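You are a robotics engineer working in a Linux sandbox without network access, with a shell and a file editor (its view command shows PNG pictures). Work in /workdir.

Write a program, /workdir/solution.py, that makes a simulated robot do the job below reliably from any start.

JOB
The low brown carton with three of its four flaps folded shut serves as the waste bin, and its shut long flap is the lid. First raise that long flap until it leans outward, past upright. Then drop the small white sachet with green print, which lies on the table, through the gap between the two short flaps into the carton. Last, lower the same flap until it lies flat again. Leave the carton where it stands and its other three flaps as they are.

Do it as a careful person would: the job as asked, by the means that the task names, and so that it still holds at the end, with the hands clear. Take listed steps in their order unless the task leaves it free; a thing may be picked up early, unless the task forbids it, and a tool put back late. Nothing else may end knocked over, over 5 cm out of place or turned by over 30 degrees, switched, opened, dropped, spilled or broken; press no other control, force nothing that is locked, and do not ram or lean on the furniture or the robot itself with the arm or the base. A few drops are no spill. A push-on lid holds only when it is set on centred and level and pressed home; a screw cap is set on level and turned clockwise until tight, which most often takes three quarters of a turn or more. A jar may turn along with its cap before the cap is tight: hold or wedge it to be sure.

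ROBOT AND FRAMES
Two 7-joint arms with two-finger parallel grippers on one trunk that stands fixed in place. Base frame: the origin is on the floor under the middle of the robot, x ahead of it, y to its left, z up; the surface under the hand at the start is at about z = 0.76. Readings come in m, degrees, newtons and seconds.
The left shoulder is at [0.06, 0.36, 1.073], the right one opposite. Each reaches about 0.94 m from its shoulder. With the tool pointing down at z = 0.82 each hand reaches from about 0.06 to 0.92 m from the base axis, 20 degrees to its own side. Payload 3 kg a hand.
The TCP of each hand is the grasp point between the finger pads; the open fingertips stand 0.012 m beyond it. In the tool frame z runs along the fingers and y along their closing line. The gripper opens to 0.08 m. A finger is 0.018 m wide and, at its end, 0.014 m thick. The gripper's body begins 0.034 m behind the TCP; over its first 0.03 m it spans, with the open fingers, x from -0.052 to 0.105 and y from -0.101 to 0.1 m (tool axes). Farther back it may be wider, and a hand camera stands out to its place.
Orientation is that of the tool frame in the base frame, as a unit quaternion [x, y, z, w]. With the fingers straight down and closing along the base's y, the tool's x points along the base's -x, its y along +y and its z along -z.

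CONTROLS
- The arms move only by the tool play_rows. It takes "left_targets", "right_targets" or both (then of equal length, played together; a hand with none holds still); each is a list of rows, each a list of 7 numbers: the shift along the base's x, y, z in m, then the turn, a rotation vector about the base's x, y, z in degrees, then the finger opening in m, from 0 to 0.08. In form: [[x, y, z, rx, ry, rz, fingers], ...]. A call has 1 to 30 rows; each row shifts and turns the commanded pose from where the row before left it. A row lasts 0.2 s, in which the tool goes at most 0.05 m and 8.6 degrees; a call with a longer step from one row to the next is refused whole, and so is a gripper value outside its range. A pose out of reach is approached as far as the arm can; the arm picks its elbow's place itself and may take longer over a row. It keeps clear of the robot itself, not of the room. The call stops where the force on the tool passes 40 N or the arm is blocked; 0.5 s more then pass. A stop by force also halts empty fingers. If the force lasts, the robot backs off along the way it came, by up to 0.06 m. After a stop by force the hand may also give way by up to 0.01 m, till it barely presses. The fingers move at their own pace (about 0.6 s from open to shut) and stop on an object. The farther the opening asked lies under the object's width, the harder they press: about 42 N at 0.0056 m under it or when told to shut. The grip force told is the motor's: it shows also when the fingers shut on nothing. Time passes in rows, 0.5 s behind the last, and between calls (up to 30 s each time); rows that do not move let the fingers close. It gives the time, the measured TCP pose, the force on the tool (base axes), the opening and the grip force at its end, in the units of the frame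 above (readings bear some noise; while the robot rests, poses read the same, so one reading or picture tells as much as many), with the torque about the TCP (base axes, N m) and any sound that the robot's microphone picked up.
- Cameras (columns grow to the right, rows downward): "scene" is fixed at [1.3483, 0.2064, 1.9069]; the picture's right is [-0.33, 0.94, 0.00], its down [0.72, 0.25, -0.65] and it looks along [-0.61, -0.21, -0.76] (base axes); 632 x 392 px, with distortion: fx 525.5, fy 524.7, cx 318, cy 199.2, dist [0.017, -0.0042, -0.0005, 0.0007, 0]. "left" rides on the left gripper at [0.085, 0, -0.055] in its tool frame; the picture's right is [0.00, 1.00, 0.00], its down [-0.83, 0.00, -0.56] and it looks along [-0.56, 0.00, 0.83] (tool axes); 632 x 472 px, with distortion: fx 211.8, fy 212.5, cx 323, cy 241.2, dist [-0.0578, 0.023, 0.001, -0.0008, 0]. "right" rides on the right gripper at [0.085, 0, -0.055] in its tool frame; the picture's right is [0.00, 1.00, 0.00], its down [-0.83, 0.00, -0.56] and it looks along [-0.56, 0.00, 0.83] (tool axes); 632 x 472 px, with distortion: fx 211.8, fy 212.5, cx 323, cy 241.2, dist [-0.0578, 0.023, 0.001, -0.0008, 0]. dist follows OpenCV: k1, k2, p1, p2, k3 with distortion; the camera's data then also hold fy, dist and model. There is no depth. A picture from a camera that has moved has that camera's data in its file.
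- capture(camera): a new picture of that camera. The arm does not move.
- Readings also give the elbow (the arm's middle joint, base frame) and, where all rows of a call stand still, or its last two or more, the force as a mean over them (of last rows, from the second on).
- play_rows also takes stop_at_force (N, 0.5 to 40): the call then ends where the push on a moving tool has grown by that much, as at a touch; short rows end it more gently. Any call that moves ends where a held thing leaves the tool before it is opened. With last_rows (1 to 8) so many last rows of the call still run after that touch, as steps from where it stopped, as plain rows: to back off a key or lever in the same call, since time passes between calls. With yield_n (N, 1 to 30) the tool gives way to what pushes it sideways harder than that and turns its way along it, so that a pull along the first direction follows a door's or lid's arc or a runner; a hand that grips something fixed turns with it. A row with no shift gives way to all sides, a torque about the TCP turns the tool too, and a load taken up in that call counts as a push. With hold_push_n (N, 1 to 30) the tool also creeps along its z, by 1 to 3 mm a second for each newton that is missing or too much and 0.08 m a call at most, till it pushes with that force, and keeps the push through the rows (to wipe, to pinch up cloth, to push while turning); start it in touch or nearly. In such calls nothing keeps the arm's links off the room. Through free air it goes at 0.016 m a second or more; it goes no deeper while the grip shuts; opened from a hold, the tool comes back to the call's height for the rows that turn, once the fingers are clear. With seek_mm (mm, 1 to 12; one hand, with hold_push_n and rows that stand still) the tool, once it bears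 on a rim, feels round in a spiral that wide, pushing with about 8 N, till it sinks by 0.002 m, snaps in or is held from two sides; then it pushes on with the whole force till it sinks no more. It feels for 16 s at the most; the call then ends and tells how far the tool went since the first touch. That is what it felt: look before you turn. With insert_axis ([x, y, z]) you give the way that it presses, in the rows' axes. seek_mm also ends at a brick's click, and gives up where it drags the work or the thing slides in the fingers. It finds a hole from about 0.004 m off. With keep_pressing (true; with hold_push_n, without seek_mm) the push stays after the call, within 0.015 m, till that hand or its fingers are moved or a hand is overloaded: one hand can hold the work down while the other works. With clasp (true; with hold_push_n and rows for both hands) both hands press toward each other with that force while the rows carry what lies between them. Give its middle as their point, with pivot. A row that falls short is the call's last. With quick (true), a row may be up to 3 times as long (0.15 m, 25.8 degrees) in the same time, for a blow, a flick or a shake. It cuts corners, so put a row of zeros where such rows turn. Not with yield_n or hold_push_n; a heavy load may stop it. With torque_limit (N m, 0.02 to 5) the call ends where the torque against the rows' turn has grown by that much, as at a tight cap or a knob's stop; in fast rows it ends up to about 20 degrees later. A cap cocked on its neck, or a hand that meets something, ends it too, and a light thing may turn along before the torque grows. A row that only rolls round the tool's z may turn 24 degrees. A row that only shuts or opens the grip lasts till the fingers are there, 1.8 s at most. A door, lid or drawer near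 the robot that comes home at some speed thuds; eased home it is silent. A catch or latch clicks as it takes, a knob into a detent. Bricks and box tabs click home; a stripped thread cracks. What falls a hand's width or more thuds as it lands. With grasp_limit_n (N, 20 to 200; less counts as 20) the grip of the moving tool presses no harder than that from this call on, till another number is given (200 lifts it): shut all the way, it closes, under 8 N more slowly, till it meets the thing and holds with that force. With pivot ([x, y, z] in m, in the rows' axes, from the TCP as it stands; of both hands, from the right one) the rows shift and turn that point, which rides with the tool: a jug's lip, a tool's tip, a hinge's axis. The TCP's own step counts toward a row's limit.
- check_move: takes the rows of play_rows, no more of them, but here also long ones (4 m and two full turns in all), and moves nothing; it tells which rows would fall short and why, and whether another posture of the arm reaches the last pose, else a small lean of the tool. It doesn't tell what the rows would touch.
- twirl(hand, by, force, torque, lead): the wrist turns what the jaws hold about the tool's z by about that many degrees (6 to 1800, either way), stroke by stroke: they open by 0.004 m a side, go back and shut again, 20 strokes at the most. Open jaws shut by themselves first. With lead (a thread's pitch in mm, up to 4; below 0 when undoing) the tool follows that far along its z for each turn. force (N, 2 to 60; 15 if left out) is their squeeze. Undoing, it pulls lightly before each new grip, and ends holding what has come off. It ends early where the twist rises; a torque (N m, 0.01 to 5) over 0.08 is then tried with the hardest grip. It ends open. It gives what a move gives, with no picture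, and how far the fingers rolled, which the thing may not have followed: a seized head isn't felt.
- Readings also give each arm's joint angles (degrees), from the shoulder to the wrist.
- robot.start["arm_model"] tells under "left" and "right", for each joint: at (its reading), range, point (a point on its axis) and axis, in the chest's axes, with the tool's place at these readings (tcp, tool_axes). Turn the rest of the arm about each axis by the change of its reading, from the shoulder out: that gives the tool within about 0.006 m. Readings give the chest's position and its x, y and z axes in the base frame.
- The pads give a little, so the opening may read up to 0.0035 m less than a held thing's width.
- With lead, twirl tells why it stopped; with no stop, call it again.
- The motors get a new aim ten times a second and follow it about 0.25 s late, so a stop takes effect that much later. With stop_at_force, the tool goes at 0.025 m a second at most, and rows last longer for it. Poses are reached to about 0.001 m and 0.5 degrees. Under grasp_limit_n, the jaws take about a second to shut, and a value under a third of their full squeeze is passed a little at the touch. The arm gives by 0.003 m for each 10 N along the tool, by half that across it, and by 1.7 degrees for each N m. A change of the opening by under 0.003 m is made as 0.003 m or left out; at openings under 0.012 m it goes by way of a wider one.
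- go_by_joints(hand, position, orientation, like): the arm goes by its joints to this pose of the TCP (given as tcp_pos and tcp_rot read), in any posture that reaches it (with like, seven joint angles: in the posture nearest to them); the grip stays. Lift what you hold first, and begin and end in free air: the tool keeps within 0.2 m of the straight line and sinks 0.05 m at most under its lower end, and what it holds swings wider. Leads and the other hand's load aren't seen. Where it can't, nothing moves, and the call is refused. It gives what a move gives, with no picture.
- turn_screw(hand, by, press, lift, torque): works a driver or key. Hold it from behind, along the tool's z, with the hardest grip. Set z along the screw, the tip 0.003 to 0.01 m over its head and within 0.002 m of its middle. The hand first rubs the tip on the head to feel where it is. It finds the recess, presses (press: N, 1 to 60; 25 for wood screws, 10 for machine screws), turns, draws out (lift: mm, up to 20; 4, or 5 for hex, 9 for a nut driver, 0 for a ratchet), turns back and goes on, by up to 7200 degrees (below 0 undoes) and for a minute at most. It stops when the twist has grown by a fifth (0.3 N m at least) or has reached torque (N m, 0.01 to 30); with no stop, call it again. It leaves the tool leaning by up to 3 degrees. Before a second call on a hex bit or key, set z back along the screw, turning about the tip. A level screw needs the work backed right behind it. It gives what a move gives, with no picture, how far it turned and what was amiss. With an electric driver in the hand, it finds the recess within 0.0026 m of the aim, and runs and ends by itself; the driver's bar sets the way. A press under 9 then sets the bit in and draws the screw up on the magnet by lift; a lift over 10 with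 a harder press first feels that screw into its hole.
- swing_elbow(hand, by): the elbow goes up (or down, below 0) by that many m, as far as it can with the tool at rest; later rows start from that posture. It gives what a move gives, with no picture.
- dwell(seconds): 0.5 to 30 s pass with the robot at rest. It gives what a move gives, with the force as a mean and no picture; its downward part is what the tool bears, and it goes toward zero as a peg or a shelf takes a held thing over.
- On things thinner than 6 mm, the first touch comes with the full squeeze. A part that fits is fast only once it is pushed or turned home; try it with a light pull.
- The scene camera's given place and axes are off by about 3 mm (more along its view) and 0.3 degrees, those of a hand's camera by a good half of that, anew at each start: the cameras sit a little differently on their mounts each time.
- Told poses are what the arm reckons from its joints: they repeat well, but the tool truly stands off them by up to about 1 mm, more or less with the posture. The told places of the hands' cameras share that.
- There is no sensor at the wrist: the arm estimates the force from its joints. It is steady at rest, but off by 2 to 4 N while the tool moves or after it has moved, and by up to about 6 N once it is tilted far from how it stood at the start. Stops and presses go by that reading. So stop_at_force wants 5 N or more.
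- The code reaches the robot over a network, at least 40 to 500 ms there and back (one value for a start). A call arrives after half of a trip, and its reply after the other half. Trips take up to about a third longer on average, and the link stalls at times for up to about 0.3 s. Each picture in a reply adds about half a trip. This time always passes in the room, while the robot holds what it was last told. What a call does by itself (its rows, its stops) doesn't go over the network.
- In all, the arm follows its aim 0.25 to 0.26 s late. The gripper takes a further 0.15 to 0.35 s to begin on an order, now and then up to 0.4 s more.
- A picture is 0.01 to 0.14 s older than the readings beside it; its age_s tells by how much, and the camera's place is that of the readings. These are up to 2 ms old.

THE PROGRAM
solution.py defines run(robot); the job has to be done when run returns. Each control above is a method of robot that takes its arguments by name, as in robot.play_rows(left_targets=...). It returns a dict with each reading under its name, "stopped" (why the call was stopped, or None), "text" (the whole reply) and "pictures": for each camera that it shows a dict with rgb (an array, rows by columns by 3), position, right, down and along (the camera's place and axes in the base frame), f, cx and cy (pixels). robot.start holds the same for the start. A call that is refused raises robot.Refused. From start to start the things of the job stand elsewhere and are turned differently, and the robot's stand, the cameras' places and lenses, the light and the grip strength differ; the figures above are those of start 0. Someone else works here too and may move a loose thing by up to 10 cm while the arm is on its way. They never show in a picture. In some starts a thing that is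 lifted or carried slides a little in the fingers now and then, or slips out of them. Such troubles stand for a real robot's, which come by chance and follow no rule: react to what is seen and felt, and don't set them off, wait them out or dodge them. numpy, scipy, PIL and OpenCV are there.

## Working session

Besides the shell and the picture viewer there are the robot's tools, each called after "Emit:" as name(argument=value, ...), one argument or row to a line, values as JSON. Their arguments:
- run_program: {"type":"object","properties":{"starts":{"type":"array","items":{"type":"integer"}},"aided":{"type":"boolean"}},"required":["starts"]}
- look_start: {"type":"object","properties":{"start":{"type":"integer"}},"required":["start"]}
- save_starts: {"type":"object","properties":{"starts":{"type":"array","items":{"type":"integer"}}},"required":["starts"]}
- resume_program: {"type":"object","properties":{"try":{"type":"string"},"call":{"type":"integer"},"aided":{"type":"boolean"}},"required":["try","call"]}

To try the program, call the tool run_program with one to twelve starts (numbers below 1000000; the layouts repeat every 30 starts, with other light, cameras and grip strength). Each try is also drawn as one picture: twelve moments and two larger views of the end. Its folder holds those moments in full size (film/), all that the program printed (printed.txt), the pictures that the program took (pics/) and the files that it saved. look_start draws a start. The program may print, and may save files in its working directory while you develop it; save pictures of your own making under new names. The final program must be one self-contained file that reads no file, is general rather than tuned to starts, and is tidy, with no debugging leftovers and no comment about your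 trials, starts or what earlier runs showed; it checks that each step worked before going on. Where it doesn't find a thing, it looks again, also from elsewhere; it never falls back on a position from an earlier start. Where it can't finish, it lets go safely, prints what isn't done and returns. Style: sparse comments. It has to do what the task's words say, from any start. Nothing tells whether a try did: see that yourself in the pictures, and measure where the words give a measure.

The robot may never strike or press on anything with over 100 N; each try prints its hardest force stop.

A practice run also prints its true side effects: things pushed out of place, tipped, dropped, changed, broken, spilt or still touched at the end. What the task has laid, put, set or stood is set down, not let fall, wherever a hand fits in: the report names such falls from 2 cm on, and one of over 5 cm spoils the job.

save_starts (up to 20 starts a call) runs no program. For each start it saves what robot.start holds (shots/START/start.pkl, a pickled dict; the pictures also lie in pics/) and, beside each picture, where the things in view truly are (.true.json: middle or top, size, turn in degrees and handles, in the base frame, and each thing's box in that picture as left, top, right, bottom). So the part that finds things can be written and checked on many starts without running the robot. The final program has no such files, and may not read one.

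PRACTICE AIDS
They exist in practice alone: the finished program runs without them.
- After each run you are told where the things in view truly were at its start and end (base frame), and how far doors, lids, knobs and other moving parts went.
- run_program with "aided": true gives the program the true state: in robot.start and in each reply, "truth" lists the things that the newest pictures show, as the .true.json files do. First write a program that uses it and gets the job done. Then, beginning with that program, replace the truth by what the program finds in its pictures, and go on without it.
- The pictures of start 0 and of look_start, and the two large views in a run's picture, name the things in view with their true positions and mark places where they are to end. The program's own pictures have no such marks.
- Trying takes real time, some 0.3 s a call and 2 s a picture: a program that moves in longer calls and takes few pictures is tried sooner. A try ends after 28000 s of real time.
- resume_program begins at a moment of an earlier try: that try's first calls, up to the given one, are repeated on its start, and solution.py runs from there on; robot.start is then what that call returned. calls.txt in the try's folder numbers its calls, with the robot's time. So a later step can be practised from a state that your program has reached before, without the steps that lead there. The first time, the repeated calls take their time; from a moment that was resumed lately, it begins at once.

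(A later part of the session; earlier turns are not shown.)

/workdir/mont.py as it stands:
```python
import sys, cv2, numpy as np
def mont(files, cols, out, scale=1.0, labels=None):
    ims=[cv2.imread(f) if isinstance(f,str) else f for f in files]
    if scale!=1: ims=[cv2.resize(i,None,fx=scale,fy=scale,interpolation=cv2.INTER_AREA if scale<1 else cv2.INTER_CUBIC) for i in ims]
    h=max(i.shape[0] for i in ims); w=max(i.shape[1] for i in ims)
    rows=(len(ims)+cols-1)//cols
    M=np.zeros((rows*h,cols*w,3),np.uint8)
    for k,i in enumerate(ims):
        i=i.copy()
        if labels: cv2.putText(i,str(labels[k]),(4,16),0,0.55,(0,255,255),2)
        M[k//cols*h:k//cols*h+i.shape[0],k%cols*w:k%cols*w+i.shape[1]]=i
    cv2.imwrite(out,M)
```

Emit:
run_program(
  starts=[0,2],
  aided=true,
)

```text
start 0: the program ran to its end; ended at 116 s after 47 calls; force stops 0; side effects: none; picture: runs/006_start0/film.png
truly, at the start (base frame, m): small stock carton back flap middle [0.669, -0.065, 0.912], turned to -90.0 degrees (shut -90.0, open 60.0); fennel sachet middle [0.801, 0.142, 0.763]; small stock carton middle [0.6, -0.072, 0.833], turned -84.0 degrees; small stock carton right flap middle [0.612, -0.19, 0.907], turned to -90.0 degrees (shut -90.0, open 60.0); small stock carton front flap middle [0.405, -0.092, 0.946], turned to 60.0 degrees (shut -90.0, open 60.0); small stock carton left flap middle [0.588, 0.046, 0.907], turned to -90.0 degrees (shut -90.0, open 60.0)
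truly, at the end (base frame, m): small stock carton back flap middle [0.669, -0.065, 0.912], turned to -90.0 degrees (shut -90.0, open 60.0); small stock carton middle [0.6, -0.072, 0.833], turned -84.0 degrees; small stock carton front flap middle [0.405, -0.092, 0.946], turned to 60.0 degrees (shut -90.0, open 60.0); small stock carton right flap middle [0.612, -0.19, 0.907], turned to -90.0 degrees (shut -90.0, open 60.0)
truly, parts that move: small stock carton back flap turns from -90 (shut) to 60 (open) degrees: -90 at the start, -90 to 30.5 on the way, -90 at the end; small stock carton right flap turns from -90 (shut) to 60 (open) degrees: -90 at the start, -90 to -90 on the way, -90 at the end; small stock carton front flap turns from -90 (shut) to 60 (open) degrees: 60 at the start, 60 to 60 on the way, 60 at the end; small stock carton left flap turns from -90 (shut) to 60 (open) degrees: -90 at the start, -90 to -90 on the way, -90 at the end
easure_lid None 0.5975 -0.0747 5.6 lid 30.0    TRUE carton [0.6, -0.072, 0.833] -84.0 lid 30.5 front 60.0 sachet [0.643, 0.272, 0.978]
> drop
   l t72.0 n9 [0.5973, -0.0743, 1.0389] F[1.5, -0.3, -1.2] o0.0079 J[64, 30, -32, 86, 17, 68, -55] 
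  locate_carton True 0.5983 -0.0717 5.9 lid 30.0    TRUE carton [0.6, -0.072, 0.833] -84.0 lid 30.5 front 60.0 sachet [0.598, -0.075, 1.036]
   l t78.8 n7 [0.5988, -0.0716, 0.8996] F[0.8, 0.1, -0.4] o0.0077 J[62, 39, -28, 92, 22, 54, -58] 
   l t80.4 n1 [0.5988, -0.0716, 0.8999] F[0.8, 0.1, -0.2] o0.0796 J[62, 39, -28, 92, 22, 54, -58] 
   l t84.1 n7 [0.5981, -0.0713, 1.0206] F[1.2, -2.3, -2.3] o0.0796 J[64, 31, -31, 87, 17, 67, -55] 
> find_sachet
   l t88.3 n14 [0.4205, 0.4187, 1.2202] F[1.9, -0.9, -1.1] o0.0796 J[48, -49, -37, 128, -27, 93, -71] 
   r t91.6 n13 [0.591, -0.0001, 0.979] F[0.3, -0.5, -0.8] o0.0801 J[0, 32, 44, 96, -34, 72, -40] 
  sachet True Sachet(at=array([ 0.595, -0.075,  0.76 ]), yaw=np.float64(105.0), score=np.float32(1.150431), inside=True)    TRUE carton [0.6, -0.072, 0.833] -84.0 lid 30.5 front 60.0 sachet [0.594, -0.073, 0.771]
> lower_lid
   r t96.0 n7 [0.762, -0.1554, 1.1024] F[-1.2, 0.1, 0.6] o0.0801 J[-20, 27, 45, 92, -32, 48, -61] 
  locate_carton True 0.5960 -0.0758 6.0 lid 30.0    TRUE carton [0.6, -0.072, 0.833] -84.0 lid 30.5 front 60.0 sachet [0.594, -0.073, 0.771]
   r t102.1 n10 [0.7999, -0.1553, 1.0098] F[-0.8, 0.4, -0.1] o0.0801 J[-14, 38, 38, 88, -39, 42, -58] 
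   r t108.7 n29 [0.5932, -0.1768, 0.9383] F[0.3, 0.1, 0.7] o0.0801 J[-29, 22, 50, 119, -19, 52, -64] 
   r t110.9 n8 [0.5934, -0.177, 0.9296] F[-2.0, -0.7, 3.0] o0.0799 J[-28, 22, 49, 120, -20, 51, -64] stopped in row 8 (right hand): the force on the tool changed by as much as was asked; the 
  touch -0.0003
   r t112.8 n6 [0.6001, -0.1763, 1.0291] F[0.5, 0.0, -0.5] o0.0801 J[-32, 14, 53, 113, -11, 63, -70] 
   r t115.4 n9 [0.4204, -0.4204, 1.22] F[-0.2, 0.1, -0.9] o0.0801 J[-40, -38, 22, 130, 14, 87, -114] 
  locate_carton True 0.5979 -0.0757 5.2 lid -90.0    TRUE carton [0.6, -0.072, 0.833] -84.0 lid -90.0 front 60.0 sachet [0.594, -0.073, 0.771]
  measure_lid None 0.5979 -0.0757 5.2 lid -90.0    TRUE carton [0.6, -0.072, 0.833] -84.0 lid -90.0 front 60.0 sachet [0.594, -0.073, 0.771]
  measure_lid None 0.5979 -0.0757 5.2 lid -90.0    TRUE carton [0.6, -0.072, 0.833] -84.0 lid -90.0 front 60.0 sachet [0.594, -0.073, 0.771]
END    TRUE carton [0.6, -0.072, 0.833] -84.0 lid -90.0 front 60.0 sachet [0.594, -0.073, 0.771]

start 2: the program ran to its end; ended at 163 s after 72 calls; force stops 0; side effects: none; picture: runs/006_start2/film.png
truly, at the start (base frame, m): small stock carton back flap middle [0.657, -0.177, 0.912], turned to -90.0 degrees (shut -90.0, open 60.0); fennel sachet middle [0.751, 0.092, 0.763]; small stock carton middle [0.588, -0.171, 0.833], turned -95.0 degrees; small stock carton right flap middle [0.577, -0.289, 0.907], turned to -90.0 degrees (shut -90.0, open 60.0); small stock carton front flap middle [0.393, -0.153, 0.946], turned to 60.0 degrees (shut -90.0, open 60.0); small stock carton left flap middle [0.599, -0.053, 0.907], turned to -90.0 degrees (shut -90.0, open 60.0)
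truly, at the end (base frame, m): small stock carton back flap middle [0.657, -0.177, 0.912], turned to -90.0 degrees (shut -90.0, open 60.0); small stock carton middle [0.588, -0.171, 0.833], turned -95.0 degrees; small stock carton right flap middle [0.577, -0.289, 0.907], turned to -90.0 degrees (shut -90.0, open 60.0); small stock carton front flap middle [0.393, -0.153, 0.946], turned to 60.0 degrees (shut -90.0, open 60.0)
truly, parts that move: small stock carton back flap turns from -90 (shut) to 60 (open) degrees: -90 at the start, -90 to 31.1 on the way, -90 at the end; small stock carton right flap turns from -90 (shut) to 60 (open) degrees: -90 at the start, -90 to -90 on the way, -90 at the end; small stock carton front flap turns from -90 (shut) to 60 (open) degrees: 60 at the start, 60 to 60 on the way, 60 at the end; small stock carton left flap turns from -90 (shut) to 60 (open) degrees: -90 at the start, -90 to -90 on the way, -90 at the end
138, -11, 62, -50] 
   l t122.4 n10 [0.4199, 0.4202, 1.2193] F[0.3, 0.4, -0.2] o0.0795 J[27, -40, -26, 130, -16, 88, -83] 
   r t124.4 n7 [0.564, -0.4269, 1.0296] F[0.3, 0.8, 1.4] o0.08 J[-37, -4, 32, 130, -12, 55, -82] 
   r t127.6 n5 [0.3667, -0.409, 1.0266] F[0.3, 0.7, -0.3] o0.08 J[-27, -45, 24, 164, 6, 58, -97] 
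   r t131.0 n6 [0.4198, -0.4193, 1.2219] F[0.1, -1.2, 0.7] o0.08 J[-28, -36, 13, 130, 8, 86, -107] 
   l t133.3 n8 [0.6389, 0.3551, 1.029] F[-0.2, 0.9, 1.4] o0.0795 J[32, 9, -30, 116, -10, 56, -87] 
   l t136.4 n8 [0.4197, 0.4191, 1.2195] F[1.2, 1.4, -0.2] o0.0795 J[27, -40, -26, 130, -16, 88, -82] 
   r t138.9 n9 [0.538, -0.6972, 1.0278] F[1.2, 0.1, 0.2] o0.08 J[-37, 6, 4, 119, -14, 51, -109] 
  sachet False Sachet(at=array([0.75 , 0.093, 0.76 ]), yaw=np.float64(175.0), score=np.float32(1.1050642), inside=False)    TRUE carton [0.588, -0.171, 0.833] -95.0 lid 31.1 front 60.0 sachet [0.559, -0.172, 0.777]
> lower_lid
   r t142.8 n12 [0.7466, -0.2856, 1.0937] F[0.7, -0.6, 0.4] o0.08 J[-15, 15, 24, 105, -17, 40, -66] 
  locate_carton True 0.5829 -0.1676 -5.3 lid 36.0    TRUE carton [0.588, -0.171, 0.833] -95.0 lid 31.1 front 60.0 sachet [0.559, -0.172, 0.777]
   r t148.2 n10 [0.7773, -0.2859, 1.0021] F[0.5, 0.3, 0.0] o0.08 J[-12, 26, 20, 102, -23, 33, -63] 
   r t154.8 n30 [0.5618, -0.2658, 0.9464] F[0.8, -1.4, 0.8] o0.08 J[-16, 5, 26, 132, -2, 45, -73] 
   r t155.6 n1 [0.5605, -0.2662, 0.9385] F[1.1, -1.6, 1.1] o0.08 J[-16, 6, 26, 132, -2, 45, -72] 
   r t157.9 n8 [0.5605, -0.2665, 0.9281] F[-0.6, -2.5, 1.2] o0.0798 J[-15, 8, 26, 133, -3, 43, -72] stopped in row 8 (right hand): the force on the tool changed by as much as was asked; the 
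  touch -0.0006
   r t159.5 n5 [0.5653, -0.2668, 1.0277] F[-0.2, -2.4, -0.4] o0.08 J[-16, -2, 26, 126, 2, 58, -76] 
   r t162.5 n8 [0.4212, -0.4188, 1.2197] F[0.2, -0.7, 0.3] o0.08 J[-20, -35, 8, 130, 4, 85, -104] 
  locate_carton True 0.5891 -0.1688 -5.0 lid -90.0    TRUE carton [0.588, -0.171, 0.833] -95.0 lid -90.0 front 60.0 sachet [0.559, -0.172, 0.777]
  measure_lid None 0.5891 -0.1688 -5.0 lid -90.0    TRUE carton [0.588, -0.171, 0.833] -95.0 lid -90.0 front 60.0 sachet [0.559, -0.172, 0.777]
  measure_lid None 0.5891 -0.1688 -5.0 lid -90.0    TRUE carton [0.588, -0.171, 0.833] -95.0 lid -90.0 front 60.0 sachet [0.559, -0.172, 0.777]
The sachet was let go in the gap, but could not be seen inside the carton.
END    TRUE carton [0.588, -0.171, 0.833] -95.0 lid -90.0 front 60.0 sachet [0.559, -0.172, 0.777]
```

View /workdir/runs/006_start2/film.png

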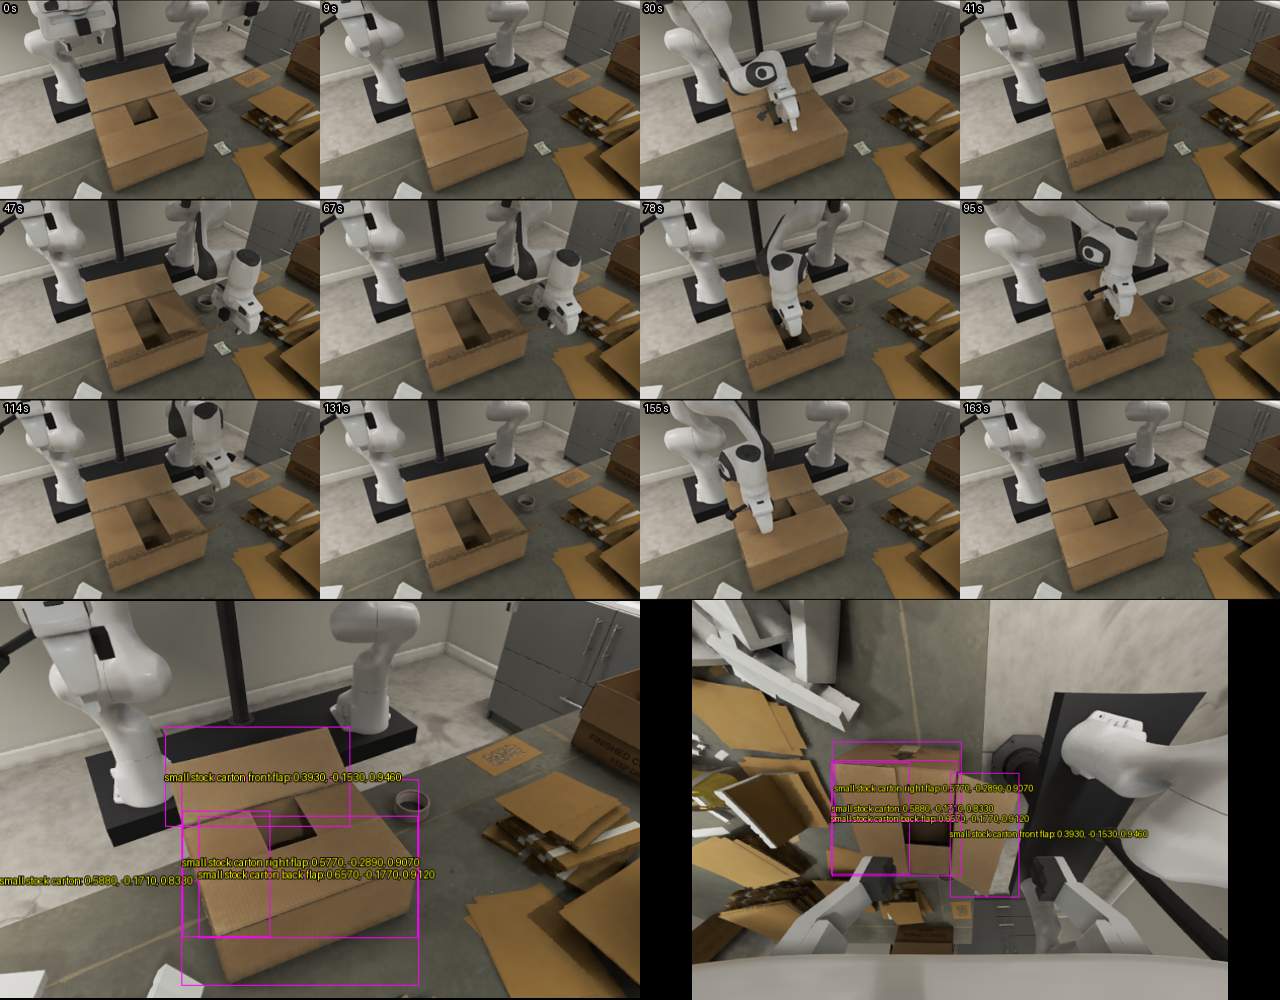

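```bash
cd /workdir && cut -c1-200 runs/006_start2/printed.txt | head -48; ls runs/006_start2/pics | grep png | tr '\n' ' '
```

```text
> find_sachet
   l t6.1 n12 [0.419, 0.4198, 1.2205] F[-0.8, -0.2, 1.3] o0.08 J[13, -37, -16, 130, -10, 86, -90] 
   r t9.2 n12 [0.4203, -0.4194, 1.2188] F[0.2, -0.5, 0.1] o0.08 J[14, -37, -17, 130, -10, 86, -89] 
  locate_carton True 0.5899 -0.1694 -5.4 lid -90.0    TRUE carton [0.588, -0.171, 0.833] -95.0 lid -90.0 front 60.0 sachet [0.751, 0.092, 0.763]
  measure_lid None 0.5899 -0.1694 -5.4 lid -90.0    TRUE carton [0.588, -0.171, 0.833] -95.0 lid -90.0 front 60.0 sachet [0.751, 0.092, 0.763]
  sachet True Sachet(at=array([0.75 , 0.091, 0.76 ]), yaw=np.float64(0.0), score=np.float32(0.9934891), inside=False)    TRUE carton [0.588, -0.171, 0.833] -95.0 lid -90.0 front 60.0 sachet [0.751, 0.
> raise_lid
   r t24.6 n10 [0.5485, -0.1658, 0.9913] F[0.5, -0.4, -0.3] o0.08 J[-13, -4, 32, 143, -76, 14, 6] 
  locate_carton True 0.5898 -0.1696 -5.5 lid -90.0    TRUE carton [0.588, -0.171, 0.833] -95.0 lid -90.0 front 60.0 sachet [0.751, 0.092, 0.763]
   r t30.0 n10 [0.6138, -0.1713, 0.9117] F[0.7, -0.4, -0.5] o0.08 J[-15, 18, 32, 129, -102, 21, 22] 
   r t35.8 n26 [0.8031, -0.1911, 1.0449] F[0.6, 0.8, 0.1] o0.08 J[-17, 31, 35, 97, -60, 29, -29] 
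   r t37.8 n6 [0.7394, -0.1847, 1.1222] F[0.7, -0.5, -1.0] o0.08 J[-24, 14, 42, 109, -47, 30, -36] 
   r t40.6 n11 [0.4206, -0.4195, 1.2203] F[0.2, 0.0, -0.5] o0.08 J[-30, -36, 15, 130, 9, 86, -108] 
  locate_carton True 0.5895 -0.1702 -5.5 lid 30.0    TRUE carton [0.588, -0.171, 0.833] -95.0 lid 30.9 front 60.0 sachet [0.751, 0.092, 0.763]
  measure_lid None 0.5895 -0.1702 -5.5 lid 36.0    TRUE carton [0.588, -0.171, 0.833] -95.0 lid 30.9 front 60.0 sachet [0.751, 0.092, 0.763]
  measure_lid None 0.5895 -0.1702 -5.5 lid 36.0    TRUE carton [0.588, -0.171, 0.833] -95.0 lid 30.9 front 60.0 sachet [0.751, 0.092, 0.763]
> pick
> close_in
   l t47.0 n14 [0.7498, 0.0922, 0.9199] F[-0.4, 0.2, 0.1] o0.08 J[24, 44, -4, 76, 3, 61, -70] 
  locate_carton True 0.5872 -0.1704 -5.2 lid 36.0    TRUE carton [0.588, -0.171, 0.833] -95.0 lid 30.9 front 60.0 sachet [0.751, 0.092, 0.763]
  grasp left [  0.75    0.093   0.78    0.      0.    -95.   ] Sachet(at=array([0.75 , 0.093, 0.76 ]), yaw=np.float64(175.0), score=np.float32(1.1050642), inside=False) clear 0.033    TRUE carton [0.5
   l t55.0 n6 [0.7502, 0.0913, 0.8185] F[0.0, 0.3, 0.0] o0.08 J[24, 52, -4, 76, 4, 51, -76] 
   l t58.1 n5 [0.7498, 0.0937, 0.7806] F[-0.6, 0.6, 0.8] o0.08 J[24, 56, -4, 75, 4, 48, -76] 
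   l t60.3 n8 [0.7499, 0.0935, 0.7724] F[-0.7, 0.2, 0.4] o0.08 J[24, 57, -4, 75, 4, 48, -76] stopped in row 8 (left hand): the force on the tool changed by as much as was asked; the c
  touch 0.0003
   l t61.1 n1 [0.7499, 0.0935, 0.7733] F[-1.2, 0.1, 0.3] o0.08 J[24, 57, -4, 75, 4, 48, -76] 
   l t64.3 n1 [0.75, 0.0935, 0.7735] F[-1.3, 0.0, 0.5] o0.0085 J[24, 57, -4, 75, 4, 48, -76] 
   l t66.5 n8 [0.75, 0.0928, 0.919] F[-1.2, 0.5, -1.0] o0.0082 J[23, 44, -3, 76, 2, 60, -75] 
> drop
   l t67.8 n2 [0.7126, 0.1067, 0.9801] F[-0.3, -0.8, -0.3] o0.0082 J[24, 32, -3, 87, 2, 61, -75] 
   l t70.0 n8 [0.5597, -0.1412, 1.0406] F[0.8, 0.5, 0.4] o0.0083 J[44, 30, 2, 80, -1, 70, -49] 
   l t71.0 n2 [0.5865, -0.1708, 1.0404] F[-0.1, 0.9, 0.5] o0.0083 J[44, 40, 2, 63, -2, 76, -49] 
  locate_carton True 0.5870 -0.1728 -5.6 lid 36.0    TRUE carton [0.588, -0.171, 0.833] -95.0 lid 30.9 front 60.0 sachet [0.587, -0.172, 1.042]
   l t77.8 n8 [0.5872, -0.1738, 0.8992] F[-0.2, 0.4, 1.0] o0.0083 J[43, 48, 3, 72, -2, 60, -49] 
   l t79.4 n1 [0.5872, -0.1737, 0.8991] F[0.1, 0.5, 1.0] o0.0795 J[43, 48, 3, 72, -2, 60, -49] 
   l t83.1 n7 [0.5875, -0.1727, 1.0207] F[0.0, 1.3, -0.5] o0.0795 J[44, 41, 2, 66, -1, 73, -50] 
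> find_sachet
   l t87.1 n17 [0.4184, 0.4216, 1.2198] F[1.1, 0.2, 0.6] o0.0795 J[20, -39, -21, 130, -13, 86, -86] 
   r t90.0 n11 [0.5942, -0.1016, 0.9778] F[1.0, -0.3, -0.8] o0.08 J[-14, 24, 47, 108, -30, 67, -38] 
   r t92.6 n2 [0.5992, -0.0519, 0.9787] F[-0.3, 1.2, 0.7] o0.08 J[-8, 30, 47, 100, -32, 71, -33] 
   r t95.3 n3 [0.5888, -0.1508, 0.9783] F[0.3, 0.1, -0.4] o0.08 J[-21, 18, 49, 115, -27, 62, -43] 
   r t99.5 n10 [0.4192, -0.4205, 1.2205] F[0.1, -0.2, 0.6] o0.08 J[-32, -37, 16, 130, 10, 86, -109] 
  locate_carton True 0.5892 -0.1703 -5.5 lid 36.0    TRUE carton [0.588, -0.171, 0.833] -95.0 lid 31.1 front 60.0 sachet [0.559, -0.172, 0.777]
  measure_lid None 0.5892 -0.1703 -5.5 lid 36.0    TRUE carton [0.588, -0.171, 0.833] -95.0 lid 31.1 front 60.0 sachet [0.559, -0.172, 0.777]
   l t114.1 n11 [0.6146, 0.0873, 1.0284] F[0.1, 1.6, 0.0] o0.0795 J[33, 17, -4, 102, -11, 66, -62] 
   l t118.2 n6 [0.4158, 0.1047, 1.0286] F[0.4, 0.7, 0.3] o0.0795 J[37, -12, 2, 138, -11, 62, -50] 
   l t122.4 n10 [0.4199, 0.4202, 1.2193] F[0.3, 0.4, -0.2] o0.0795 J[27, -40, -26, 130, -16, 88, -83] 
   r t124.4 n7 [0.564, -0.4269, 1.0296] F[0.3, 0.8, 1.4] o0.08 J[-37, -4, 32, 130, -12, 55, -82] 
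000_left.png 000_right.png 000_scene.png 004_scene.png 005_right.png 006_left.png 009_right.png 010_scene.png 017_scene.png 018_right.png 019_left.png 022_left.png 023_scene.png 026_left.png 037_left.png 038_scene.png 048_right.png 050_right.png 053_right.png 055_scene.png 056_right.png 057_left.png 060_left.png 062_left.png 066_right.png 068_right.png 072_left.png 076_right.png 078_right.png 079_scene.png 087_scene.png 088_right.png 089_left.png 
```

```bash
cd /workdir && python3 - <<'EOF'
from mont import mont
import cv2, numpy as np
D='runs/006_start2/pics/'
ims=[cv2.imread(D+f) for f in ['048_right.png','050_right.png','053_right.png','026_left.png','037_left.png','017_scene.png']]
ims[0]=np.clip(ims[0].astype(float)*2.5,0,255).astype(np.uint8)
mont(ims,3,'v/a.png',0.8)
EOF
```

```text
(no output)
```

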